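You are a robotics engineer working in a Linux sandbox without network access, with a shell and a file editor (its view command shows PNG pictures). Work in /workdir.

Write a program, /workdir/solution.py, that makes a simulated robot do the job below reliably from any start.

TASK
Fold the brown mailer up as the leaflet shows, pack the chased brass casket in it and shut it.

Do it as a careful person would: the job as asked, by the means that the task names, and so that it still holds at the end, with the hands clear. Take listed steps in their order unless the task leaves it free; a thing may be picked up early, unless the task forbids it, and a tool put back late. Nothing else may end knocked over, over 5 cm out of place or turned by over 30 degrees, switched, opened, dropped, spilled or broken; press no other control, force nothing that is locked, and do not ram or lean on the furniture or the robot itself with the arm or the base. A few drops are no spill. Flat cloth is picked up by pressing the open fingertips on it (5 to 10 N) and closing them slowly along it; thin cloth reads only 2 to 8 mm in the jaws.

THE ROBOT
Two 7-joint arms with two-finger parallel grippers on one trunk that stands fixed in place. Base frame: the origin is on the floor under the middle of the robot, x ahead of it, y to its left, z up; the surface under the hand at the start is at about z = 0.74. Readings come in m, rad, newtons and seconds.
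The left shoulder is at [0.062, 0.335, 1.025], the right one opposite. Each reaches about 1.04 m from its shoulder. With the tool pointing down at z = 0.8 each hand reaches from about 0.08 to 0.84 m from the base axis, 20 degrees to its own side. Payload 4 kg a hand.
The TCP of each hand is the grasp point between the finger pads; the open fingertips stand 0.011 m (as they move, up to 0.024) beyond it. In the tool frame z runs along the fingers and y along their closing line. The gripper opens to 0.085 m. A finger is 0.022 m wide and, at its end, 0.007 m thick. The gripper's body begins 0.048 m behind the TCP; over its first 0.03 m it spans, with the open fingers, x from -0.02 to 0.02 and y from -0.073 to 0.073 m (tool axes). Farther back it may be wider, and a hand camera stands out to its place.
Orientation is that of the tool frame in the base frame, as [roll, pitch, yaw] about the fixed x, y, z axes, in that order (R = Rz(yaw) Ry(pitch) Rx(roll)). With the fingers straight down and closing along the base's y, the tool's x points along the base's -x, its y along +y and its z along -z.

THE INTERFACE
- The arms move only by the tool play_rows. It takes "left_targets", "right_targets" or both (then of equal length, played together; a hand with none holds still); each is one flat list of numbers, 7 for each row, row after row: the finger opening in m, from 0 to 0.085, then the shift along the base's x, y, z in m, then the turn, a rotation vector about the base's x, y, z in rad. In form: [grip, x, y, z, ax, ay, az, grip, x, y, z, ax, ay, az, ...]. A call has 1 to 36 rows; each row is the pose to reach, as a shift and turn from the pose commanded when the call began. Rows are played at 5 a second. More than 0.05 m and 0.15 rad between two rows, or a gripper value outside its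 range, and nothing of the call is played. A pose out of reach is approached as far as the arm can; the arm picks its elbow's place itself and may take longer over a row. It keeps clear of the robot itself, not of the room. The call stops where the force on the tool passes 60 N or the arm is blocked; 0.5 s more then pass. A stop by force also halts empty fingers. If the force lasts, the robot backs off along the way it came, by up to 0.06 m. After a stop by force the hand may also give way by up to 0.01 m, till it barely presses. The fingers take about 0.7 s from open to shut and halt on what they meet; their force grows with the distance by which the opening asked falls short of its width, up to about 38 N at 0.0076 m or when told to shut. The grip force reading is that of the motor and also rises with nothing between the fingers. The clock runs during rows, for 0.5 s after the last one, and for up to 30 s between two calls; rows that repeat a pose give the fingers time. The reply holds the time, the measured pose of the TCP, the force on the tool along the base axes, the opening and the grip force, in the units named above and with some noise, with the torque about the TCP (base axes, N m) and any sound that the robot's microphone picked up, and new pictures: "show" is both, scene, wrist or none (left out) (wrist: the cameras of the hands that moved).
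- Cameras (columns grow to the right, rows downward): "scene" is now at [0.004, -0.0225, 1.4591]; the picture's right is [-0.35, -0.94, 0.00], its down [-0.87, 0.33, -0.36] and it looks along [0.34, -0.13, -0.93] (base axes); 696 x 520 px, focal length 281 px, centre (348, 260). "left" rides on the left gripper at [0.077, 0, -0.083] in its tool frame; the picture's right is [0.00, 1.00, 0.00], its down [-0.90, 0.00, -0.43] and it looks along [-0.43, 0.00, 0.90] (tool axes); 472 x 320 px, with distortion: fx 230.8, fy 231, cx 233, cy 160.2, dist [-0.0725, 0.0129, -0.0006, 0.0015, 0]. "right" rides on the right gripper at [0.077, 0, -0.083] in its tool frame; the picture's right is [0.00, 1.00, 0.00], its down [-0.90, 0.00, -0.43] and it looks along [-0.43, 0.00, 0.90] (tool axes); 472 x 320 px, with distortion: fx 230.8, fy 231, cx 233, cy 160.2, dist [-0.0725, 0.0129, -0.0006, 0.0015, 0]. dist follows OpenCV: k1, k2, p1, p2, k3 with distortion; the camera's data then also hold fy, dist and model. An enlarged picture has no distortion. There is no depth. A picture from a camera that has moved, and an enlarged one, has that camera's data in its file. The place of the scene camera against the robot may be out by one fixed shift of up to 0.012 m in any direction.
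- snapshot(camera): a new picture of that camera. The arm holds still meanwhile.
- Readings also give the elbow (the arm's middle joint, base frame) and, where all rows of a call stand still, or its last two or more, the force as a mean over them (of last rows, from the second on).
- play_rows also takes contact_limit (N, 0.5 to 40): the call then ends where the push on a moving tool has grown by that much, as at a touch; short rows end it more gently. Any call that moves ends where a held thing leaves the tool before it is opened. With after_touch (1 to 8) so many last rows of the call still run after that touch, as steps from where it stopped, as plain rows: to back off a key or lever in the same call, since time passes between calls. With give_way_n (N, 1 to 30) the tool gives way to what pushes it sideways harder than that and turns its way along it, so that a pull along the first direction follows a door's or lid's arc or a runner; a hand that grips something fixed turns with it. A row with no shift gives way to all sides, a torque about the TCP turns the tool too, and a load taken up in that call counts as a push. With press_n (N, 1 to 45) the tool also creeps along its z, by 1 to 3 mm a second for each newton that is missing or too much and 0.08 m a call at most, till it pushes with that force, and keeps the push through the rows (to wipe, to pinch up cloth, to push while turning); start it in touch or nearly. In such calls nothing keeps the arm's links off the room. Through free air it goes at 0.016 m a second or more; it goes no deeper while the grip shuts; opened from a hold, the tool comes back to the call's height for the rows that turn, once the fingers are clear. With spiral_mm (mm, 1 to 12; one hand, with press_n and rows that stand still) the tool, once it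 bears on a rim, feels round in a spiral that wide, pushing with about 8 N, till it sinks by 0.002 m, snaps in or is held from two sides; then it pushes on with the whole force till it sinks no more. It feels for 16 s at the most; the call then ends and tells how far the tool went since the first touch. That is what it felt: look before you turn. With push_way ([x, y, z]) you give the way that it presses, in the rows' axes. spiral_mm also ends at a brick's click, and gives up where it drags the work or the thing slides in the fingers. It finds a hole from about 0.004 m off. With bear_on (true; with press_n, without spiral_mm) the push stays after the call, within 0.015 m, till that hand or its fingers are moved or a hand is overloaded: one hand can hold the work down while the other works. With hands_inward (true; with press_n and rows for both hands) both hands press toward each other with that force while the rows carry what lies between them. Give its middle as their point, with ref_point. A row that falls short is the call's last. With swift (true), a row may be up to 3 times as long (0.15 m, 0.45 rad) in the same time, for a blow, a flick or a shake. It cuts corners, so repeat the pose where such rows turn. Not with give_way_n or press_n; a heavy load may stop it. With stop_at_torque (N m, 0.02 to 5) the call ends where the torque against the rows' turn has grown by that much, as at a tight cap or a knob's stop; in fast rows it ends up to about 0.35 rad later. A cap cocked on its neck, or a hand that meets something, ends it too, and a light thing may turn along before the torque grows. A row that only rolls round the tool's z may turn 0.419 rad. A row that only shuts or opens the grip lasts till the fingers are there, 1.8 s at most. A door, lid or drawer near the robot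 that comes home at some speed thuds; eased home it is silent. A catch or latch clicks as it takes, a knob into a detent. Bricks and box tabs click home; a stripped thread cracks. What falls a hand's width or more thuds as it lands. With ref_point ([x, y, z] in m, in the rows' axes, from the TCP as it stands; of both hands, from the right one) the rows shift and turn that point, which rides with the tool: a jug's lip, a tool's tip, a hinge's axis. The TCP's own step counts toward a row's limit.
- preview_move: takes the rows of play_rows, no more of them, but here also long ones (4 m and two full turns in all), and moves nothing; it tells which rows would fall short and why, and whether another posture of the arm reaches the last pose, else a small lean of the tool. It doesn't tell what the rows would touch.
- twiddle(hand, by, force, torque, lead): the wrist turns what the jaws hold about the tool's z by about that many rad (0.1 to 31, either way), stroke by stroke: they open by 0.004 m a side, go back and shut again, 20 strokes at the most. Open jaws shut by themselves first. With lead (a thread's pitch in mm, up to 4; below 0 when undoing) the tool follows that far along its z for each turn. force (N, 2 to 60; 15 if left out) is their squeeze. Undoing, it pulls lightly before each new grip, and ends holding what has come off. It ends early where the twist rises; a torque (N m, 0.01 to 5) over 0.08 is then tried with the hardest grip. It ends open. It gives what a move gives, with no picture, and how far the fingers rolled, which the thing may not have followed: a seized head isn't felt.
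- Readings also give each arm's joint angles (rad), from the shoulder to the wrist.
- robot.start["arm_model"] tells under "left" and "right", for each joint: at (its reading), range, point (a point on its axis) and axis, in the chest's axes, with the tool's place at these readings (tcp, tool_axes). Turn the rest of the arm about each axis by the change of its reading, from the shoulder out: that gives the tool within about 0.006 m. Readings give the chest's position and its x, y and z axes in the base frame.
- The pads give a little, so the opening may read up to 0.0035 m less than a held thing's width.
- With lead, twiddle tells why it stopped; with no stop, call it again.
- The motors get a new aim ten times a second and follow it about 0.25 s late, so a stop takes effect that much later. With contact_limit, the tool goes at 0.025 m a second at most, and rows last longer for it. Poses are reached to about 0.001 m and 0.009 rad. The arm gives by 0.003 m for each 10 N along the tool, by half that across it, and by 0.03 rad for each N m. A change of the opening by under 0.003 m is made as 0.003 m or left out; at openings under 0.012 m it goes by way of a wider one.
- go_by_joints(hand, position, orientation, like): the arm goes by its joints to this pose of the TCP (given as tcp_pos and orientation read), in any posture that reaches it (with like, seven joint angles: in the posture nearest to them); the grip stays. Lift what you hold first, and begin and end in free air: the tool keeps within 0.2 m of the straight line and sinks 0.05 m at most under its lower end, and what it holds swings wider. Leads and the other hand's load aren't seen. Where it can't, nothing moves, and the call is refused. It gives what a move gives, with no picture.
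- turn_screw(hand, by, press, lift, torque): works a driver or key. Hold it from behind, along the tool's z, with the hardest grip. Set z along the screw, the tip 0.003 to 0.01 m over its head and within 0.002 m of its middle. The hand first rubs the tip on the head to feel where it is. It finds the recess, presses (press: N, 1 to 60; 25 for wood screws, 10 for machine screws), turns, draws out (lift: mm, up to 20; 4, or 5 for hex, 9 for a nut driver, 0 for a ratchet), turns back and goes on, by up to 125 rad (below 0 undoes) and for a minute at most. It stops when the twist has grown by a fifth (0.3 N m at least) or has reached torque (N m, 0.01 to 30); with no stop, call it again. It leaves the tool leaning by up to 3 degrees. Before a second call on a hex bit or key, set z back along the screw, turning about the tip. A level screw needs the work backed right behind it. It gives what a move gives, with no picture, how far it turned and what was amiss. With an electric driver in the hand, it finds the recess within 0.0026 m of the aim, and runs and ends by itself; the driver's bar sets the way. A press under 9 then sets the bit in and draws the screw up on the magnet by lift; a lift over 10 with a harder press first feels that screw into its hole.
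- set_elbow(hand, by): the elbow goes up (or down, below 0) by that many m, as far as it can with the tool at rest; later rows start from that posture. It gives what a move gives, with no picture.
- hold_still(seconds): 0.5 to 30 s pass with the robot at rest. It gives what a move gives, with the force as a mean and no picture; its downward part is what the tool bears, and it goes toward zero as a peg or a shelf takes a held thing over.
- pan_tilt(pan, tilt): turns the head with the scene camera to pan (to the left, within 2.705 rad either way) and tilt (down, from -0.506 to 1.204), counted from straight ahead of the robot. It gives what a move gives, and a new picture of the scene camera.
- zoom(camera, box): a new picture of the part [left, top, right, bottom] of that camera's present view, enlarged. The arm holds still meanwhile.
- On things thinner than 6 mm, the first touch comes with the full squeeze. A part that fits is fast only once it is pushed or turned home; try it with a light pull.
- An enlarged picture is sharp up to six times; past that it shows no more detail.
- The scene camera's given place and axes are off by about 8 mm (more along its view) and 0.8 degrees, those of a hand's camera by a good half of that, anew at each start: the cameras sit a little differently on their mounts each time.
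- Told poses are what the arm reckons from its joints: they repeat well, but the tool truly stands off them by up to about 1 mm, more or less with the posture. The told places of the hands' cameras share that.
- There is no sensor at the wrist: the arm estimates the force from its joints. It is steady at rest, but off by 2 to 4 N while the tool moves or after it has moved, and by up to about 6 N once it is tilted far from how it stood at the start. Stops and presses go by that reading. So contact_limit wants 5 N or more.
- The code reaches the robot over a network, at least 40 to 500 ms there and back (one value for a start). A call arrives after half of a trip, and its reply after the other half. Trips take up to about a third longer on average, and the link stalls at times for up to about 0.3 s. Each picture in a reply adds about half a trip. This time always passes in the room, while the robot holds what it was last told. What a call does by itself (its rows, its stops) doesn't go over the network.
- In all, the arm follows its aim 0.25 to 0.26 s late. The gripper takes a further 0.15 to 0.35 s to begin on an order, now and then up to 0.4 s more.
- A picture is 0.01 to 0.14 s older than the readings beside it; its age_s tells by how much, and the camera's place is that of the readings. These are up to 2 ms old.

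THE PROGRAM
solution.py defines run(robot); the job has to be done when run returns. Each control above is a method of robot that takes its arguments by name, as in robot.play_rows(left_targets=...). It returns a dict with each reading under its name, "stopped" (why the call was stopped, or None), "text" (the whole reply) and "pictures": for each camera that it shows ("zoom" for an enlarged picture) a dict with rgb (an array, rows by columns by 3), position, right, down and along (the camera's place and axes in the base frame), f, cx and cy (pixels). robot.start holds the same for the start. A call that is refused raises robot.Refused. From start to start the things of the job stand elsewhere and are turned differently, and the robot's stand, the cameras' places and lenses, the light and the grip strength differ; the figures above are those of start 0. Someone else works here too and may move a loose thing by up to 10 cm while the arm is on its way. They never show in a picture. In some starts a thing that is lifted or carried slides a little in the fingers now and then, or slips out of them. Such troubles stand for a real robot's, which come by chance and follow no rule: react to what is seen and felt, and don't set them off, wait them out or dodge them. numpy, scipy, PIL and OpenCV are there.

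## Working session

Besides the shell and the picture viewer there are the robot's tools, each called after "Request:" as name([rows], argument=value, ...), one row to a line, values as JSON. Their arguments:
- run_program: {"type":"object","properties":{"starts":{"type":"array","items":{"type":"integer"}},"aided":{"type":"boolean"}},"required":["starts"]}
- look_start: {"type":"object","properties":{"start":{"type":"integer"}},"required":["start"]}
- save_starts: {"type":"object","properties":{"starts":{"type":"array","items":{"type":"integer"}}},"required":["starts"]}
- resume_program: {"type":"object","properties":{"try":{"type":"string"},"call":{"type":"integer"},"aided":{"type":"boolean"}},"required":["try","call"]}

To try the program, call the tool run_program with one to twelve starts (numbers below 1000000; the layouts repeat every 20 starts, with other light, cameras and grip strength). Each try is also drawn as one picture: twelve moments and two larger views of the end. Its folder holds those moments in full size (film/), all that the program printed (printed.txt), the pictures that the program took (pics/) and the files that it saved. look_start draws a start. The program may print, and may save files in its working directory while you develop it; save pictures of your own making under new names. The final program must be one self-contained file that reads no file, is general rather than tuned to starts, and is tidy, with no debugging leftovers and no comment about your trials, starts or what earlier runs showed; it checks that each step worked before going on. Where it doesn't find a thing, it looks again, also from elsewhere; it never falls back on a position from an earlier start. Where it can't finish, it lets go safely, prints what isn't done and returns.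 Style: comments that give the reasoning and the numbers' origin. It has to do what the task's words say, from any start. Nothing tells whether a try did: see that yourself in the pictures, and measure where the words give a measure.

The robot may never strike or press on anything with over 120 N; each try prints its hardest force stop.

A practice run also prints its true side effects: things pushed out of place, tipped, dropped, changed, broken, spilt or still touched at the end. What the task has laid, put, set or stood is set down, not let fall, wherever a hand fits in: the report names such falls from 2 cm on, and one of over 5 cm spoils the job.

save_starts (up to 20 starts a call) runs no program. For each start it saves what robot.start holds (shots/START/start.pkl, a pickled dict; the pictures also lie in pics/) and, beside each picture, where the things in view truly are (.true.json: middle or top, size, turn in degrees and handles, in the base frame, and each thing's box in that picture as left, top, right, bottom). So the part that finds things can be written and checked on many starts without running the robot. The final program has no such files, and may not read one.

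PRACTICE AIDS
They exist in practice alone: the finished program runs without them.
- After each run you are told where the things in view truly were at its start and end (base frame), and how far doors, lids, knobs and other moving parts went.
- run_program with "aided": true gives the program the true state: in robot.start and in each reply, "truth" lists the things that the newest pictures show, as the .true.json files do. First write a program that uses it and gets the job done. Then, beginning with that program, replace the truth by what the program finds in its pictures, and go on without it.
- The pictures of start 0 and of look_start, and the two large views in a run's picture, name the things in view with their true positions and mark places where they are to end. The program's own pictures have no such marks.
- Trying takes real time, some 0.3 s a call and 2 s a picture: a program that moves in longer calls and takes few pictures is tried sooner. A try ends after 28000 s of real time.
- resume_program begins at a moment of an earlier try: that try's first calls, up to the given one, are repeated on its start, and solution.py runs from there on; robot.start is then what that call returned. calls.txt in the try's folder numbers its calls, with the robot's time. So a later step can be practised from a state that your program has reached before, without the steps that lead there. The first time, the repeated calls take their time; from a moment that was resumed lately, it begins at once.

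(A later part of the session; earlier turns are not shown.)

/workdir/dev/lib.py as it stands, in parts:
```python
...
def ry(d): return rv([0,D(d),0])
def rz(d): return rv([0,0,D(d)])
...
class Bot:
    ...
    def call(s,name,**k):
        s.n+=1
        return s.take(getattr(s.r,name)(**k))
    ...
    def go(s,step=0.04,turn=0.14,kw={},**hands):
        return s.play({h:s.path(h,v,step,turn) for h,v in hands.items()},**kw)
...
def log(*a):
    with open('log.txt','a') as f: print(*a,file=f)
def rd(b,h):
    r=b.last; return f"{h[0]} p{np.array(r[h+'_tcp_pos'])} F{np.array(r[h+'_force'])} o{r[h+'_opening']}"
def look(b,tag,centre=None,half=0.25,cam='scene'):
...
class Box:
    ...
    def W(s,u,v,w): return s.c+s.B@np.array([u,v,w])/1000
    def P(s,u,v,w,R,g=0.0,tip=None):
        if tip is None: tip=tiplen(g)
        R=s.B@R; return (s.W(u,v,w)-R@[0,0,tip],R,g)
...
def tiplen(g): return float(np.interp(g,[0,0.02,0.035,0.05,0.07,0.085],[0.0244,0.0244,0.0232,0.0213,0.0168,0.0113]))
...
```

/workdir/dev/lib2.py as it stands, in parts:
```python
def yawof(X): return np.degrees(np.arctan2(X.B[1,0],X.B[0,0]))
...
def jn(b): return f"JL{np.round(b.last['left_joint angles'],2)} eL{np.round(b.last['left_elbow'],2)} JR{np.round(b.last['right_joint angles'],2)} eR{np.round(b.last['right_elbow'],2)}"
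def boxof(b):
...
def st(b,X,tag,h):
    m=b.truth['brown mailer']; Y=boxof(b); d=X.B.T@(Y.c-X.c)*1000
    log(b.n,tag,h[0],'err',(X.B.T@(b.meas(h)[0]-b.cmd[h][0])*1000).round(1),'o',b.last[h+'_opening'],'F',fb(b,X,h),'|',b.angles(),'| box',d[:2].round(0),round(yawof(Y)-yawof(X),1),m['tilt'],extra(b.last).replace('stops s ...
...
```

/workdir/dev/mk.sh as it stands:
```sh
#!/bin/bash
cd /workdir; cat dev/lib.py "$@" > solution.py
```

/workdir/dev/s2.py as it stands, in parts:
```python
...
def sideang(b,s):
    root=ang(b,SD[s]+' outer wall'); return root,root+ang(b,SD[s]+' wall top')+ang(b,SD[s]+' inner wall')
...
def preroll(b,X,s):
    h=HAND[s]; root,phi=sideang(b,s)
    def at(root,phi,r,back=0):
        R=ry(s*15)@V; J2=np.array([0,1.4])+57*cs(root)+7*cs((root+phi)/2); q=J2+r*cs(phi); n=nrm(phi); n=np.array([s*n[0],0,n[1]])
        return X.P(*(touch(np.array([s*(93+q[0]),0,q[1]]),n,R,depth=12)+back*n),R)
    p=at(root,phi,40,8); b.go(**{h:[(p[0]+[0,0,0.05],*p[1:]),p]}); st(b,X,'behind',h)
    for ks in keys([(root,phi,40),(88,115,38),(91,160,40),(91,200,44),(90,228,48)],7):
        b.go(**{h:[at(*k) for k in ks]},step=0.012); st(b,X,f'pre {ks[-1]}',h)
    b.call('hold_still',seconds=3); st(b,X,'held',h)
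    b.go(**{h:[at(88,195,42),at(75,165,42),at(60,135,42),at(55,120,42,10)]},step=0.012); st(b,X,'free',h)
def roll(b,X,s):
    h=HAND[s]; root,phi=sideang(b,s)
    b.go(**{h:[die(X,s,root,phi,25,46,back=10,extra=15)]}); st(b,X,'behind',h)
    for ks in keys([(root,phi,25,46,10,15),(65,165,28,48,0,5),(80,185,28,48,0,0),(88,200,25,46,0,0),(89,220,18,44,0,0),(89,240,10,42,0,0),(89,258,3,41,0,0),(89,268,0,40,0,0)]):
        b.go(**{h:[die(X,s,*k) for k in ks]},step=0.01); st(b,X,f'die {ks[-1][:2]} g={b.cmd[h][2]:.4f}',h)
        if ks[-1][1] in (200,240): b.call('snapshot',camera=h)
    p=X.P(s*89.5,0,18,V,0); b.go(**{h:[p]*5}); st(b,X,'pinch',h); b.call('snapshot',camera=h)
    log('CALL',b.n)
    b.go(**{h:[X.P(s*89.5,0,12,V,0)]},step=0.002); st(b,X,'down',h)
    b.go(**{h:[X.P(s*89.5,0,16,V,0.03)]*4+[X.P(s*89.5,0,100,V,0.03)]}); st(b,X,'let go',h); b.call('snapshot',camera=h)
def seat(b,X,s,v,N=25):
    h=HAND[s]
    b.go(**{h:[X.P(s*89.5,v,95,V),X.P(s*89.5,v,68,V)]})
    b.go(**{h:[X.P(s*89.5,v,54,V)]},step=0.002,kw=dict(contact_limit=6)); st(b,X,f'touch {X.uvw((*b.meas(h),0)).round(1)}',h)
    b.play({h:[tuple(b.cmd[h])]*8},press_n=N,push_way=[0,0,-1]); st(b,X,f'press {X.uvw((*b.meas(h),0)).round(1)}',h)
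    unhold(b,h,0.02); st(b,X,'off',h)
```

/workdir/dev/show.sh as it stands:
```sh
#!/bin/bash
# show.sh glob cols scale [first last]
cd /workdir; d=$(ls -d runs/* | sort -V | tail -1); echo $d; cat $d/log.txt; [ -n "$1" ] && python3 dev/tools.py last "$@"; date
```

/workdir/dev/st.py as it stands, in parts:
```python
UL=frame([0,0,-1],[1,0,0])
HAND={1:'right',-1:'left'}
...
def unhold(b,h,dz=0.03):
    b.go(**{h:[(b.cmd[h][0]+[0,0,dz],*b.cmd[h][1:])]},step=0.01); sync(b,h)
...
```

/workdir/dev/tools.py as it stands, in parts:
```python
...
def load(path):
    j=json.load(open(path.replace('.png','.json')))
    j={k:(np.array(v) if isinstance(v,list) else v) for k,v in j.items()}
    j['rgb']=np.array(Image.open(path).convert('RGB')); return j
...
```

```bash
cd /workdir
python3 - <<'E'
s=open('dev/s2.py').read()
s=s.replace("h=HAND[s]; root,phi=sideang(b,s)\n    def at","h=HAND[s]; root,phi=49,75\n    def at").replace("h=HAND[s]; root,phi=sideang(b,s)\n    b.go","h=HAND[s]; root,phi=50,128\n    b.go")
s=s.replace("        if ks[-1][1] in (200,240): b.call('snapshot',camera=h)\n","").replace("; b.call('snapshot',camera=h)","")
open('dev/s2.py','w').write(s)
E
cat > dev/s3.py <<'E'
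def casket(b,X):
    c=b.truth['chased brass casket']; h='left'; yaw=c['yaw']
    goal=X.B@UL; d=(yaw-yawof(X)+90)%180-90; R=rz(d)@goal; p=np.array([*c['centre'][:2],0.74])
    def at(p,w,R,g): return (p+[0,0,w/1000+tiplen(0.052)],R,g)
    b.go(left=[at(p,120,R,0.08)]); log(jn(b),c)
    b.go(left=[at(p,14,R,0.08)],step=0.02)
    b.go(left=[at(p,14,R,0.04)]*5); log('grip',b.last['left_opening'],b.last['left_grasp_force'])
    b.go(left=[at(p,90,R,0.04)],step=0.02); b.call('hold_still',seconds=1); log('lifted',rd(b,h))
    q=X.W(0,0,0)
    b.go(left=[at(q,90,goal,0.04),at(q,25,goal,0.04)],step=0.02); st(b,X,'over',h)
    b.go(left=[at(q,12,goal,0.04)],step=0.003,kw=dict(contact_limit=5)); st(b,X,'down',h)
    p,R,_=b.cmd[h]; b.go(left=[(p,R,0.064)]*4+[(p+[0,0,0.07],R,0.064)],step=0.02); st(b,X,'out',h)
E
cat > dev/r.py <<'E'
def run(robot):
    b=Bot(robot); look(b,'begin',centre=[0.44,-0.13,0.74]); X=boxof(b); Rh=ry(11)@V
    preroll(b,X,-1); X=boxof(b); log('CALL',b.n)
    roll(b,X,-1); X=boxof(b); log(jn(b))
    seat(b,X,-1,0,35); unhold(b,'right'); b.go(right=[X.P(26,0,100,Rh),X.P(200,-20,150,V)],left=[X.P(-90,0,100,V),X.P(-150,-100,150,V)]); look(b,'end'); log('CALL',b.n)
    X=boxof(b); casket(b,X); b.go(left=[X.P(-200,-20,150,V)]); look(b,'packed'); log(b.truth['chased brass casket'])
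E
dev/mk.sh dev/lib2.py dev/kin.py dev/st.py dev/s2.py dev/s3.py dev/r.py; python3 -c "
import json;print([t for t in json.load(open('/workdir/shots/0/pics/000_scene.true.json')) if 'casket' in str(t)] if 1 else 0)" | cut -c1-600
```

```text
[]
```

Request:
resume_program(try="037_start0", call=207, aided=true)

```text
start 0: the program ran to its end; ended at 509 s after 37 calls; force stops 0; side effects: none; picture: runs/038_start0/film.png
truly, at the start (base frame, m): brown mailer middle [0.385, -0.175, 0.741], turned -42.0 degrees; chased brass casket middle [0.482, 0.148, 0.756], turned -176.0 degrees; brown mailer inside top [0.387, -0.172, 0.743], turned -42.0 degrees; brown mailer right inner wall middle [0.522, -0.299, 0.741], turned to 0.0 degrees (shut 90.0, open 0.0); brown mailer right wall top middle [0.499, -0.278, 0.741], turned to 0.0 degrees (shut 90.0, open 0.0); brown mailer right outer wall middle [0.475, -0.256, 0.741], turned to -0.0 degrees (shut 90.0, open 0.0); brown mailer right front ear middle [0.415, -0.311, 0.741], turned to -0.0 degrees (shut 90.0, open 0.0); brown mailer right back ear middle [0.523, -0.19, 0.741], turned to 0.0 degrees (shut 90.0, open 0.0); brown mailer right lid wing middle [0.571, -0.122, 0.741], turned to 0.0 degrees (shut 90.0, open 0.0); brown mailer tuck flap middle [0.546, 0.004, 0.741], turned to -0.0 degrees (shut 90.0, open 0.0); brown mailer front wall middle [0.33, -0.236, 0.741], turned to 0.0 degrees (shut 90.0, open 0.0); brown mailer back wall middle [0.44, -0.113, 0.741], turned to -0.0 degrees (shut 90.0, open 0.0); brown mailer left lid wing middle [0.418, 0.016, 0.741], turned to 0.0 degrees (shut 90.0, open 0.0); brown mailer lid middle [0.494, -0.053, 0.741], turned to -0.0 degrees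 (shut 90.0, open 0.0); leaflet middle [0.798, -0.084, 0.873], turned -101.0 degrees; brown mailer left back ear middle [0.355, -0.038, 0.741], turned to 0.0 degrees (shut 90.0, open 0.0)
truly, at the end (base frame, m): brown mailer middle [0.456, -0.136, 0.741], turned -89.0 degrees; chased brass casket middle [0.451, -0.133, 0.759], turned 95.0 degrees; brown mailer inside top [0.46, -0.136, 0.743], turned -89.0 degrees; brown mailer right lid wing middle [0.529, -0.238, 0.849], turned to -1.4 degrees (shut 90.0, open 0.0); brown mailer left wall top middle [0.454, -0.008, 0.789], turned to 57.5 degrees (shut 90.0, open 0.0); brown mailer left inner wall middle [0.454, -0.034, 0.806], turned to 43.4 degrees (shut 90.0, open 0.0); brown mailer right wall top middle [0.457, -0.226, 0.798], turned to 92.7 degrees (shut 90.0, open 0.0); brown mailer left lid wing middle [0.526, -0.032, 0.849], turned to -1.5 degrees (shut 90.0, open 0.0); brown mailer right outer wall middle [0.457, -0.23, 0.77], turned to 89.5 degrees (shut 90.0, open 0.0); brown mailer left outer wall middle [0.454, -0.025, 0.764], turned to 51.5 degrees (shut 90.0, open 0.0); brown mailer left front ear middle [0.423, -0.044, 0.769], turned to 85.1 degrees (shut 90.0, open 0.0); brown mailer right inner wall middle [0.457, -0.222, 0.77], turned to 86.6 degrees (shut 90.0, open 0.0); brown mailer left back ear middle [0.485, -0.044, 0.769], turned to 85.4 degrees (shut 90.0, open 0.0); brown mailer lid middle [0.527, -0.135, 0.848], turned to -16.4 degrees (shut 90.0, open 0.0); brown mailer tuck flap middle [0.55, -0.135, 0.922], turned to -0.0 degrees (shut 90.0, open 0.0); brown mailer front wall middle [0.401, -0.137, 0.77], turned to 88.3 degrees (shut 90.0, open 0.0)
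truly, parts that move: brown mailer right inner wall turns from 90 (shut) to 0 (open) degrees: 0 at the start, 0 to 86.6 on the way, 86.6 at the end; brown mailer right wall top turns from 90 (shut) to 0 (open) degrees: 0 at the start, 0 to 92.7 on the way, 92.7 at the end; brown mailer right outer wall turns from 90 (shut) to 0 (open) degrees: -0 at the start, -0 to 89.5 on the way, 89.5 at the end; brown mailer right front ear turns from 90 (shut) to 0 (open) degrees: -0 at the start, -0 to 89.5 on the way, 89.5 at the end; brown mailer right back ear turns from 90 (shut) to 0 (open) degrees: 0 at the start, 0 to 0 on the way, 0 at the end; brown mailer right lid wing turns from 90 (shut) to 0 (open) degrees: 0 at the start, -1.4 to 0 on the way, -1.4 at the end; brown mailer tuck flap turns from 90 (shut) to 0 (open) degrees: -0 at the start, -0 to -0 on the way, -0 at the end; brown mailer front wall turns from 90 (shut) to 0 (open) degrees: 0 at the start, 0 to 88.3 on the way, 88.3 at the end
```

```bash
cd /workdir; dev/show.sh '*zoom' 2 1.0 -2 | grep -v -e OFF | sed 's/ [lr] err .* F / F/; s/RFE=.* | box/| box/' | cut -c1-250
```

```text
runs/038_start0
2 begin BW=89 FW=88 LBE=85 LFE=84 LIW=6 LLW=-1 LWT=19 L=-16 RFE=89 RIW=87 RLW=-1 ROW=90 RWT=93 [0.447, -0.134, 0.741] -85.0 0
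3 behind F[ 0.8 -0.3  0.5] | BW=89 FW=88 LBE=85 LFE=84 LIW=6 LLW=-1 LOW=49 LWT=19 L=-16 | box [-0.  0.] -0.1 0 
4 pre [ 88. 115.  38.] F[-0.2 -0.6 -0.2] | BW=89 FW=88 LBE=89 LFE=89 LIW=7 LLW=-1 LOW=85 LWT=24 L=-16 | box [-0.  0.] -0.1 0 
5 pre [ 91. 160.  40.] F[-0.7  0.9  1.4] | BW=89 FW=88 LBE=90 LFE=90 LIW=16 LLW=-1 LOW=90 LWT=51 L=-16 | box [-0.  0.] -0.1 0 
6 pre [ 91. 200.  44.] F[-0.  -0.3  1.9] | BW=89 FW=88 LBE=90 LFE=90 LIW=15 LLW=-1 LOW=90 LWT=87 L=-16 | box [-0.  0.] -0.1 0 
7 pre [ 90. 228.  48.] F[1.9 0.1 4.7] | BW=89 FW=88 LBE=90 LFE=90 LIW=35 LLW=-1 LOW=90 LWT=100 L=-16 | box [-0.  0.] -0.1 0 
8 held F[1.8 0.3 4.4] | BW=89 FW=88 LBE=90 LFE=90 LIW=35 LLW=-1 LOW=90 LWT=100 L=-16 | box [-0.  0.] -0.1 0 
9 free F[ 1.1 -0.6 -1. ] | BW=89 FW=88 LBE=86 LFE=85 LIW=17 LLW=-1 LOW=52 LWT=57 L=-16 | box [-0.  0.] -0.1 0 
CALL 9
10 behind F[ 0.4  0.2 -0.7] | BW=89 FW=88 LBE=86 LFE=85 LIW=17 LLW=-1 LOW=51 LWT=57 L=-16 | box [0. 0.] 0.0 0 
11 die [ 65. 165.] g=0.0592 F[-1.   0.1  1.3] | BW=89 FW=88 LBE=87 LFE=86 LIW=22 LLW=-1 LOW=62 LWT=78 L=-16 | box [0. 0.] 0.0 0 
12 die [ 80. 185.] g=0.0566 F[-0.4  0.6  0.9] | BW=89 FW=88 LBE=88 LFE=88 LIW=22 LLW=-1 LOW=78 LWT=81 L=-16 | box [0. 0.] 0.0 0 
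13 die [ 88. 200.] g=0.0549 F[-0.3 -0.6  1. ] | BW=89 FW=88 LBE=89 LFE=89 LIW=27 LLW=-1 LOW=84 LWT=84 L=-16 | box [0. 0.] 0.0 0 
14 die [ 89. 220.] g=0.0439 F[ 0.9 -0.7  2.9] | BW=89 FW=88 LBE=89 LFE=89 LIW=30 LLW=-1 LOW=89 LWT=98 L=-16 | box [0. 0.] 0.0 0 
15 die [ 89. 240.] g=0.0302 F[3.5 0.3 1.6] | BW=89 FW=88 LBE=89 LFE=89 LIW=50 LLW=-1 LOW=89 LWT=98 L=-16 | box [0. 0.] 0.0 0 
16 die [ 89. 258.] g=0.0176 F[4.  0.5 2.9] | BW=89 FW=88 LBE=89 LFE=89 LIW=62 LLW=-1 LOW=89 LWT=98 L=-16 | box [0. 0.] 0.0 0 
17 die [ 89. 268.] g=0.0112 F[7.1 1.1 2. ] | BW=89 FW=88 LBE=89 LFE=89 LIW=66 LLW=-1 LOW=89 LWT=96 L=-16 | box [0. 0.] 0.0 0 
18 pinch F[6.9 1.2 2.5] | BW=89 FW=88 LBE=89 LFE=89 LIW=68 LLW=-1 LOW=89 LWT=94 L=-16 | box [0. 0.] 0.0 0 
CALL 18
19 down F[ 1.4 -2.6 15.3] | BW=89 FW=88 LBE=89 LFE=89 LIW=81 LLW=-1 LOW=89 LWT=85 L=-16 | box [0. 0.] 0.0 0 
20 let go F[ 0.2 -0.1 -1.2] | BW=89 FW=88 LBE=86 LFE=85 LIW=43 LLW=-1 LOW=52 LWT=58 L=-16 | box [0. 0.] 0.0 0 
JL[ 0.53  0.75 -0.44  1.45  0.35  1.02  2.  ] eL[0.31 0.19 1.33] JR[-0.23  0.84 -0.73  1.97  0.7   0.53  2.32] eR[ 0.36 -0.41  1.31]
22 touch [-90.2  -0.3  59.6] F[ 0.6 -0.1  2. ] | BW=89 FW=88 LBE=85 LFE=85 LIW=51 LLW=-1 LOW=50 LWT=68 L=-16 | box [-0.  0.] 0.0 0 stopped in row 8 (left hand): the force on the tool changed by as much as was asked; the commanded pose now lies on the
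23 press [-89.   -0.5  58.7] F[-6.7 -6.4 34.4] | BW=89 FW=88 LBE=91 LFE=92 LIW=58 LLW=-1 LOW=51 LWT=62 L=-16 | box [-0.  0.] 0.0 0 
24 off F[ 1.7 -0.3  2.3] | BW=89 FW=88 LBE=85 LFE=85 LIW=58 LLW=-1 LOW=50 LWT=62 L=-16 | box [-0.  0.] 0.0 0 
27 end FW=88 LBE=85 LFE=85 LIW=43 LLW=-1 LOW=50 LWT=58 L=-16 RFE=90 RIW=87 RLW=-1 ROW=90 RWT=93 [0.448, -0.134, 0.741] -85.0 0
CALL 27
JL[ 0.6   0.54  0.3   1.72 -0.2   0.91 -0.29] eL[0.24 0.21 1.38] JR[-0.71  0.55 -1.    1.88  0.54  1.01  2.7 ] eR[ 0.22 -0.48  1.39] {'name': 'chased brass casket', 'centre': [0.482, 0.148, 0.756], 'size': [0.092, 0.052, 0.031], 'yaw': -176.0, 'tilt'
grip 0.052 38.0
lifted l p[0.4821 0.1472 0.8507] F[-0.3 -0.5 -2.3] o0.052
33 over F[ 0.9 -0.8 -0.5] | BW=89 FW=88 LBE=86 LFE=85 LIW=43 LLW=-2 LOW=52 LWT=58 L=-16 | box [3. 5.] -4.7 0 
34 down F[ 0.4 -0.1  0.6] | BW=89 FW=88 LBE=86 LFE=85 LIW=43 LOW=52 LWT=58 L=-16 | box [3. 5.] -4.7 0 stopped in row 5 (left hand): the force on the tool changed by as much as was asked; the commanded pose now lies on the row's line, as far along as 
35 out F[ 0.8 -1.2 -1.3] | BW=89 FW=88 LBE=85 LFE=85 LIW=43 LLW=-2 L=-16 | box [3. 8.] -4.5 0 
37 packed LBE=85 LFE=85 LIW=43 LLW=-2 LOW=52 LWT=58 L=-16 RFE=90 RIW=87 RLW=-1 ROW=90 RWT=93 [0.456, -0.136, 0.741] -89.0 0
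{'name': 'chased brass casket', 'centre': [0.451, -0.133, 0.759], 'size': [0.092, 0.052, 0.031], 'yaw': 95.0, 'tilt': 0, 'foot_top_z': [0.743, 0.774]}
/workdir/runs/038_start0 2
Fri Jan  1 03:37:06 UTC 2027
```

```bash
cd /workdir; cat dev/lib.py dev/lib2.py
```

```text
import numpy as np, json, pickle
from scipy.spatial.transform import Rotation as Rot
np.set_printoptions(precision=4, suppress=True, linewidth=200)
D = np.radians
def rv(v): return Rot.from_rotvec(v).as_matrix()
def rx(d): return rv([D(d),0,0])
def ry(d): return rv([0,D(d),0])
def rz(d): return rv([0,0,D(d)])
def rlog(R): return Rot.from_matrix(R).as_rotvec()
def unit(v): v=np.asarray(v,float); return v/np.linalg.norm(v)
def frame(z, x):
    z=unit(z); x=np.asarray(x,float); x=unit(x-z*(x@z)); return np.column_stack([x,np.cross(z,x),z])
class Bot:
    def __init__(s, robot):
        s.r=robot; s.last=robot.start; s.cmd={}; s.truth={}; s.n=0
        for h in ('left','right'):
            s.cmd[h]=[*s.meas(h), min(0.085,s.last[h+'_opening'])]
        s.take(robot.start)
    def take(s,r):
        for t in (r.get('truth') or []): s.truth[t['name'].replace('brown mailer ','')]=t
        s.newest=[t['name'].replace('brown mailer ','') for t in (r.get('truth') or [])]
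        if 'left_tcp_pos' in r: s.last=r
        return r
    def meas(s,h):
        return np.array(s.last[h+'_tcp_pos']), Rot.from_euler('xyz',s.last[h+'_orientation']).as_matrix()
    def call(s,name,**k):
        s.n+=1
        return s.take(getattr(s.r,name)(**k))
    def play(s, paths, **kw):
        """paths: hand -> list of (p,R,grip) absolute"""
        n=max(len(v) for v in paths.values())
        paths={h:v+[v[-1]]*(n-len(v)) for h,v in paths.items()}
        for i in range(0,n,36):
            a={}
            for h,v in paths.items():
                p0,R0,_=s.cmd[h]; rows=[]
                for p,R,g in v[i:i+36]:
                    rows+= [float(g),*map(float,p-p0),*map(float,rlog(R@R0.T))]
                a[h+'_targets']=rows
            r=s.call('play_rows',**a,**kw)
            for h,v in paths.items():
                s.cmd[h]=list(v[min(i+36,n)-1])
            if 'out of reach' in r['text']:
                log('   SHORT',s.n,extra(r)); raise RuntimeError('short')
            for h in paths:
                e=np.linalg.norm(s.meas(h)[0]-s.cmd[h][0]); ea=np.linalg.norm(rlog(s.meas(h)[1]@s.cmd[h][1].T))
                if not r['stopped'] and (e>0.011 or ea>0.05): log('   OFF',s.n,h,round(e,4),round(ea,3),extra(r))
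            if r['stopped']:
                for h in paths:
                    s.cmd[h][:2]=s.meas(h)
            elif 'press_n' in kw:
                w=unit(kw['push_way'])
                for h in paths:
                    s.cmd[h][0]=s.cmd[h][0]+w*((s.meas(h)[0]-s.cmd[h][0])@w+kw['press_n']*0.0003)
            if r['stopped']:
                if 'contact_limit' not in kw: log('   STOP',s.n,r['stopped'][:90])
                break
        return r
    def line(s,a,b,step=0.04,turn=0.14):
        n=max(1,int(np.ceil(max(np.linalg.norm(b[0]-a[0])/step,np.linalg.norm(rlog(b[1]@a[1].T))/turn))))
        w=rlog(b[1]@a[1].T)
        return [(a[0]+(b[0]-a[0])*t, rv(w*t)@a[1], a[2]+(b[2]-a[2])*t) for t in np.arange(1,n+1)/n]
    def path(s,h,pts,step=0.04,turn=0.14):
        out=[]; a=s.cmd[h]
        for b in pts:
            out+=s.line(a,b,step,turn); a=b
        return out
    def go(s,step=0.04,turn=0.14,kw={},**hands):
        return s.play({h:s.path(h,v,step,turn) for h,v in hands.items()},**kw)
    def angles(s):
        return ' '.join(f"{short(n)}={s.truth[n]['now']:.0f}" for n in sorted(s.newest) if abs(s.truth[n].get('now',0))>=1)
def short(n): return ''.join(w[0] for w in n.split()).upper()
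def log(*a):
    with open('log.txt','a') as f: print(*a,file=f)
def rd(b,h):
    r=b.last; return f"{h[0]} p{np.array(r[h+'_tcp_pos'])} F{np.array(r[h+'_force'])} o{r[h+'_opening']}"
def look(b,tag,centre=None,half=0.25,cam='scene'):
    if not hasattr(b,'sc'): b.sc=(b.r.start.get('pictures') or {}).get('scene') or b.call('snapshot',camera='scene')['pictures']['scene']
    c=b.sc
    d=np.array(centre if centre is not None else b.truth['brown mailer']['centre'])+[0,0,0.03]-c['position']; z=d@c['along']
    x=c['cx']+c['f']*(d@c['right'])/z; y=c['cy']+c['f']*(d@c['down'])/z; w=c['f']*half/z
    r=b.call('zoom',camera='scene',box=[int(x-w),int(y-w*.75),int(x+w),int(y+w*.75)])
    m=b.truth.get('brown mailer',{})
    log(b.n,tag,b.angles(),m.get('centre'),m.get('yaw'),m.get('tilt'))
    return r

def extra(r):
    return ' | '.join(l[:160] for l in r['text'].split('\n') if not l.startswith(('time_s','left_','right_','chest','head pan','left joints allow','right joints allow')))
TIP=0.0244
class Box:
    def __init__(s,c,yaw): s.c=np.array([c[0],c[1],0.74]); s.B=rz(yaw)
    def W(s,u,v,w): return s.c+s.B@np.array([u,v,w])/1000
    def P(s,u,v,w,R,g=0.0,tip=None):
        if tip is None: tip=tiplen(g)
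        R=s.B@R; return (s.W(u,v,w)-R@[0,0,tip],R,g)
    def uvw(s,pose): return s.B.T@(pose[0]+pose[1]@[0,0,tiplen(pose[2])]-s.c)*1000
def tiplen(g): return float(np.interp(g,[0,0.02,0.035,0.05,0.07,0.085],[0.0244,0.0244,0.0232,0.0213,0.0168,0.0113]))
V=frame([0,0,-1],[0,-1,0])
def boxof(b):
    m=b.truth['brown mailer']; return Box(m['centre'],m['yaw'])
CAM=np.array([0.077,0,-0.083])
def campose(pos,target,g=0.085,up=(0,0,1)):
    """tool pose with the camera at pos looking at target, camera side up"""
    a=unit(np.array(target)-pos); Rc=frame(a,up); R=Rc@ry(25.5)
    return (np.array(pos)-R@CAM,R,g)
def zoomat(b,h,pt,half):
    p,R=b.meas(h); Rc=R@ry(-25.5); d=Rc.T@(np.array(pt)-p-R@CAM)
    x=233+231*d[1]/d[2]; y=160-231*d[0]/d[2]; w=231*half/d[2]
    return b.call('zoom',camera=h,box=[int(max(0,x-w)),int(max(0,y-w*.68)),int(min(472,x+w)),int(min(320,y+w*.68))])
def boxof(b):
    m=b.truth['brown mailer']
    ref={'back wall':(0,82.6),'front wall':(0,-82.6),'lid':(0,163.4),'tuck flap':(0,240.6),'right inner wall':(185,0),'left inner wall':(-185,0),'right wall top':(153.8,0),'left wall top':(-153.8,0),'right outer wall':(122,0),'left outer wall':(-122,0),
       'right back ear':(113.4,81.1),'left back ear':(-113.4,81.1),'right front ear':(113.4,-81.1),'left front ear':(-113.4,-81.1),'right lid wing':(102.8,164),'left lid wing':(-102.8,164)}
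    piv={'back wall':(0,54),'front wall':(0,-54),'right outer wall':(93.1,0),'left outer wall':(-93.1,0)}
    flat=all(abs(t.get('now',0))<2 for t in b.truth.values())
    A=[(0,0)]; Q=[m['centre'][:2]]
    for n,t in b.truth.items():
        if n not in b.newest and not flat: continue
        if flat and n in ref: A.append(ref[n]); Q.append(t['centre'][:2])
        if n in piv: A.append(piv[n]); Q.append(t['pivot'][:2])
    if len(A)<4: return Box(m['centre'],m['yaw'])
    A=np.array(A)@[1,1j]/1000; Q=np.array(Q)@[1,1j]
    k=np.sum((Q-Q.mean())*np.conj(A-A.mean())); k/=abs(k); c=Q.mean()-k*A.mean()
    return Box([c.real,c.imag],np.degrees(np.angle(k)))
def F(X,u,v,w,R,g,side):
    """pose with the inner tip edge of the finger on tool side*y at (u,v,w)"""
    R=X.B@R; return (X.W(u,v,w)-R@[0,side*g/2,tiplen(g)],R,g)
def fuvw(X,pose,side): return X.B.T@(pose[0]+pose[1]@[0,side*pose[2]/2,tiplen(pose[2])]-X.c)*1000
def hold(b,X,h,u,v,R,N=15,g=0.0):
    b.go(**{h:[X.P(u,v,50,R,g),X.P(u,v,12,R,g)]})
    b.go(**{h:[X.P(u,v,-3,R,g)]},step=0.003,kw=dict(contact_limit=6))
    r=b.play({h:[tuple(b.cmd[h])]*4},press_n=N,bear_on=True,push_way=[0,0,-1]); log('hold',rd(b,h))
def yawof(X): return np.degrees(np.arctan2(X.B[1,0],X.B[0,0]))
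def sync(b,*hs):
    for h in hs: b.cmd[h][:2]=b.meas(h)
def lift(b,*hs,dz=0.02):
    b.go(**{h:[(b.cmd[h][0]+[0,0,dz],*b.cmd[h][1:])] for h in hs},step=0.01); sync(b,*hs)
DOWN=frame([0,0,-1],[-1,0,0])
def slide(b,X,X2):
    def at(Y,s,w): return (Y.W(s*122,0,w)+[0,0,TIP],DOWN,0.0)
    b.go(left=[at(X,-1,80),at(X,-1,10)],right=[at(X,1,80),at(X,1,10)])
    b.go(left=[at(X,-1,2.5)],right=[at(X,1,2.5)],step=0.004)
    n=int(max(np.linalg.norm(X2.c-X.c)/0.008,abs(yawof(X2)-yawof(X))/3,1))+1
    Ys=[Box(X.c+(X2.c-X.c)*t,yawof(X)+(yawof(X2)-yawof(X))*t) for t in np.r_[0,0,0,np.linspace(0,1,n+1),1]]
    r=b.play({'left':[at(Y,-1,2.5) for Y in Ys],'right':[at(Y,1,2.5) for Y in Ys]},press_n=7,push_way=[0,0,-1])
    log('slide',rd(b,'left'),rd(b,'right'))
    lift(b,'left','right')
def scoop(b,X,h,e,n,R,side,g=0.05,d=3.5,N=4):
    e=np.array([*e,0.]); n=np.array([*n,0.])
    at=lambda o,w: F(X,*(e+n*o+[0,0,w]),R,g,side)
    b.go(**{h:[at(6,40),at(6,6)]})
    b.go(**{h:[at(6,-4)]},step=0.002,kw=dict(contact_limit=5))
    w0=fuvw(X,b.cmd[h],side)[2]
    b.go(**{h:[at(-d,w0)]},step=0.002,kw=dict(press_n=N,push_way=[0,0,-1]))
    log(f'   scoop w0={w0:.1f} q={fuvw(X,b.cmd[h],side).round(1)} f={(X.B.T@b.last[h+"_force"]).round(1)}')
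def fb(b,X,h): return (X.B.T@b.last[h+'_force']).round(1)
def jn(b): return f"JL{np.round(b.last['left_joint angles'],2)} eL{np.round(b.last['left_elbow'],2)} JR{np.round(b.last['right_joint angles'],2)} eR{np.round(b.last['right_elbow'],2)}"
def boxof(b):
    m=b.truth['brown mailer']
    piv={'back wall':(0,54),'front wall':(0,-54),'right outer wall':(93.1,0),'left outer wall':(-93.1,0)}
    A=[(0,0)]; Q=[m['centre'][:2]]
    flat={'right':0,'left':0}
    for n in b.newest:
        t=b.truth[n]
        if n in piv: A.append(piv[n]); Q.append(t['pivot'][:2])
        for sd,s in (('right',1),('left',-1)):
            o=b.truth.get(sd+' outer wall',{})
            if abs(o.get('now',9))<2:
                if n==sd+' wall top': A.append((s*150.2,0)); Q.append(t['pivot'][:2])
                if n==sd+' inner wall': A.append((s*157,0)); Q.append(t['pivot'][:2])
    if len(A)<3: return Box(m['centre'],m['yaw'])
    A=np.array(A)@[1,1j]/1000; Q=np.array(Q)@[1,1j]
    k=np.sum((Q-Q.mean())*np.conj(A-A.mean())); k/=abs(k); c=Q.mean()-k*A.mean()
    return Box([c.real,c.imag],np.degrees(np.angle(k)))
def park(b,X,*hs,w=160):
    b.go(**{h:[(b.cmd[h][0]*[1,1,0]+[0,0,max(b.cmd[h][0][2],0.74+w/1000)],*b.cmd[h][1:]),X.P({'left':-200,'right':220}[h],-20,w,V)] for h in hs})
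cs=lambda a: np.array([np.cos(D(a)),np.sin(D(a))])
U=frame([0,0,-1],[-1,0,0])  # y=+v, camera to -u
def st(b,X,tag,h):
    m=b.truth['brown mailer']; Y=boxof(b); d=X.B.T@(Y.c-X.c)*1000
    log(b.n,tag,h[0],'err',(X.B.T@(b.meas(h)[0]-b.cmd[h][0])*1000).round(1),'o',b.last[h+'_opening'],'F',fb(b,X,h),'|',b.angles(),'| box',d[:2].round(0),round(yawof(Y)-yawof(X),1),m['tilt'],extra(b.last).replace('stops so far','ssf'))
class Flap:
    """a plane across a hinge: r outward from the hinge, w up; the pushing finger is on side*y of R0"""
    def __init__(s,X,H,n,R0,g=0.05):
        s.X=X; s.H=np.array([*H,0.]); s.n=np.array([*n,0.]); s.R0=R0; s.g=g; s.side=np.sign(R0[:,1]@s.n)
    def at(s,r,w,t,g=None):
        R=rv(np.cross([0,0,1],s.n)*D(t))@s.R0
        return F(s.X,*(s.H+s.n*r+[0,0,w]),R,s.g if g is None else g,s.side)
def ratchet(b,h,f,L,amax=40,d=4):
    X=f.X
    b.go(**{h:[f.at(L+7,40,7),f.at(L+7,6,7)]})
    b.go(**{h:[f.at(L+7,-4,7)]},step=0.002,kw=dict(contact_limit=5))
    w0=fuvw(X,b.cmd[h],f.side)[2]
    b.go(**{h:[f.at(L-d,w0,7)]},step=0.002,kw=dict(press_n=4,push_way=[0,0,-1])); st(b,X,f'in w0={w0:.1f}',h)
    b.play({h:[f.at(L*np.cos(D(a))-d,w0+L*np.sin(D(a)),7) for a in np.linspace(0,amax,int(amax/3)+1)[1:]]}); st(b,X,'arc',h)
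    b.go(**{h:[f.at(L+6,w0+L*np.sin(D(amax))-8,15),f.at(L+6,w0+2,20)]},step=0.008); st(b,X,'free',h)
    return w0
def under(b,h,f,L,w0,a0=14,a1=70,t=20,s=10):
    pts=[]
    for a in np.linspace(a0,a1,15):
        E=L*cs(a)-s*np.array([np.sin(D(t)),np.cos(D(t))]); pts.append(f.at(E[0]-1,max(E[1],2)+w0,t))
    b.go(**{h:pts},step=0.005); st(b,f.X,'under',h)
def chain(lens,rel,back=0.,start=(0,1.4)):
    """end of a chain of panels (r,w), `back` short of its edge, and the last panel's angle"""
    a=np.cumsum(rel); q=np.array(start,float)
    for l,t in zip(lens,a): q=q+l*cs(t)
    return q-back*cs(a[-1]), a[-1]
def nrm(a): return cs(a-90)   # the side of a panel that lay on the table
def fric(b,h,f,lens,rel,d=4,n=16):
    X=f.X; L=sum(lens)
    b.go(**{h:[f.at(L+7,40,7),f.at(L+7,6,7)]})
    b.go(**{h:[f.at(L+7,-4,7)]},step=0.002,kw=dict(contact_limit=5))
    w0=fuvw(X,b.cmd[h],f.side)[2]
    b.go(**{h:[f.at(L-d,w0,7)]},step=0.002,kw=dict(press_n=4,push_way=[0,0,-1])); st(b,X,f'in w0={w0:.1f}',h)
    for ts in np.split(np.linspace(0,1,2*n+1)[1:]**1.3,2):
        b.play({h:[f.at(*(chain(lens,np.array(rel)*t,start=(-d,w0))[0]),7) for t in ts]}); st(b,X,'arc',h)
    return w0
def tipat(X,H,n,q,R,g=0.0): return X.P(H[0]+n[0]*q[0],H[1]+n[1]*q[0],q[1],R,g)
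def sc(t): return np.array([np.sin(D(t)),np.cos(D(t))])
def pad(f,E,s,t): return f.at(*(E-s*sc(t)),t)
```

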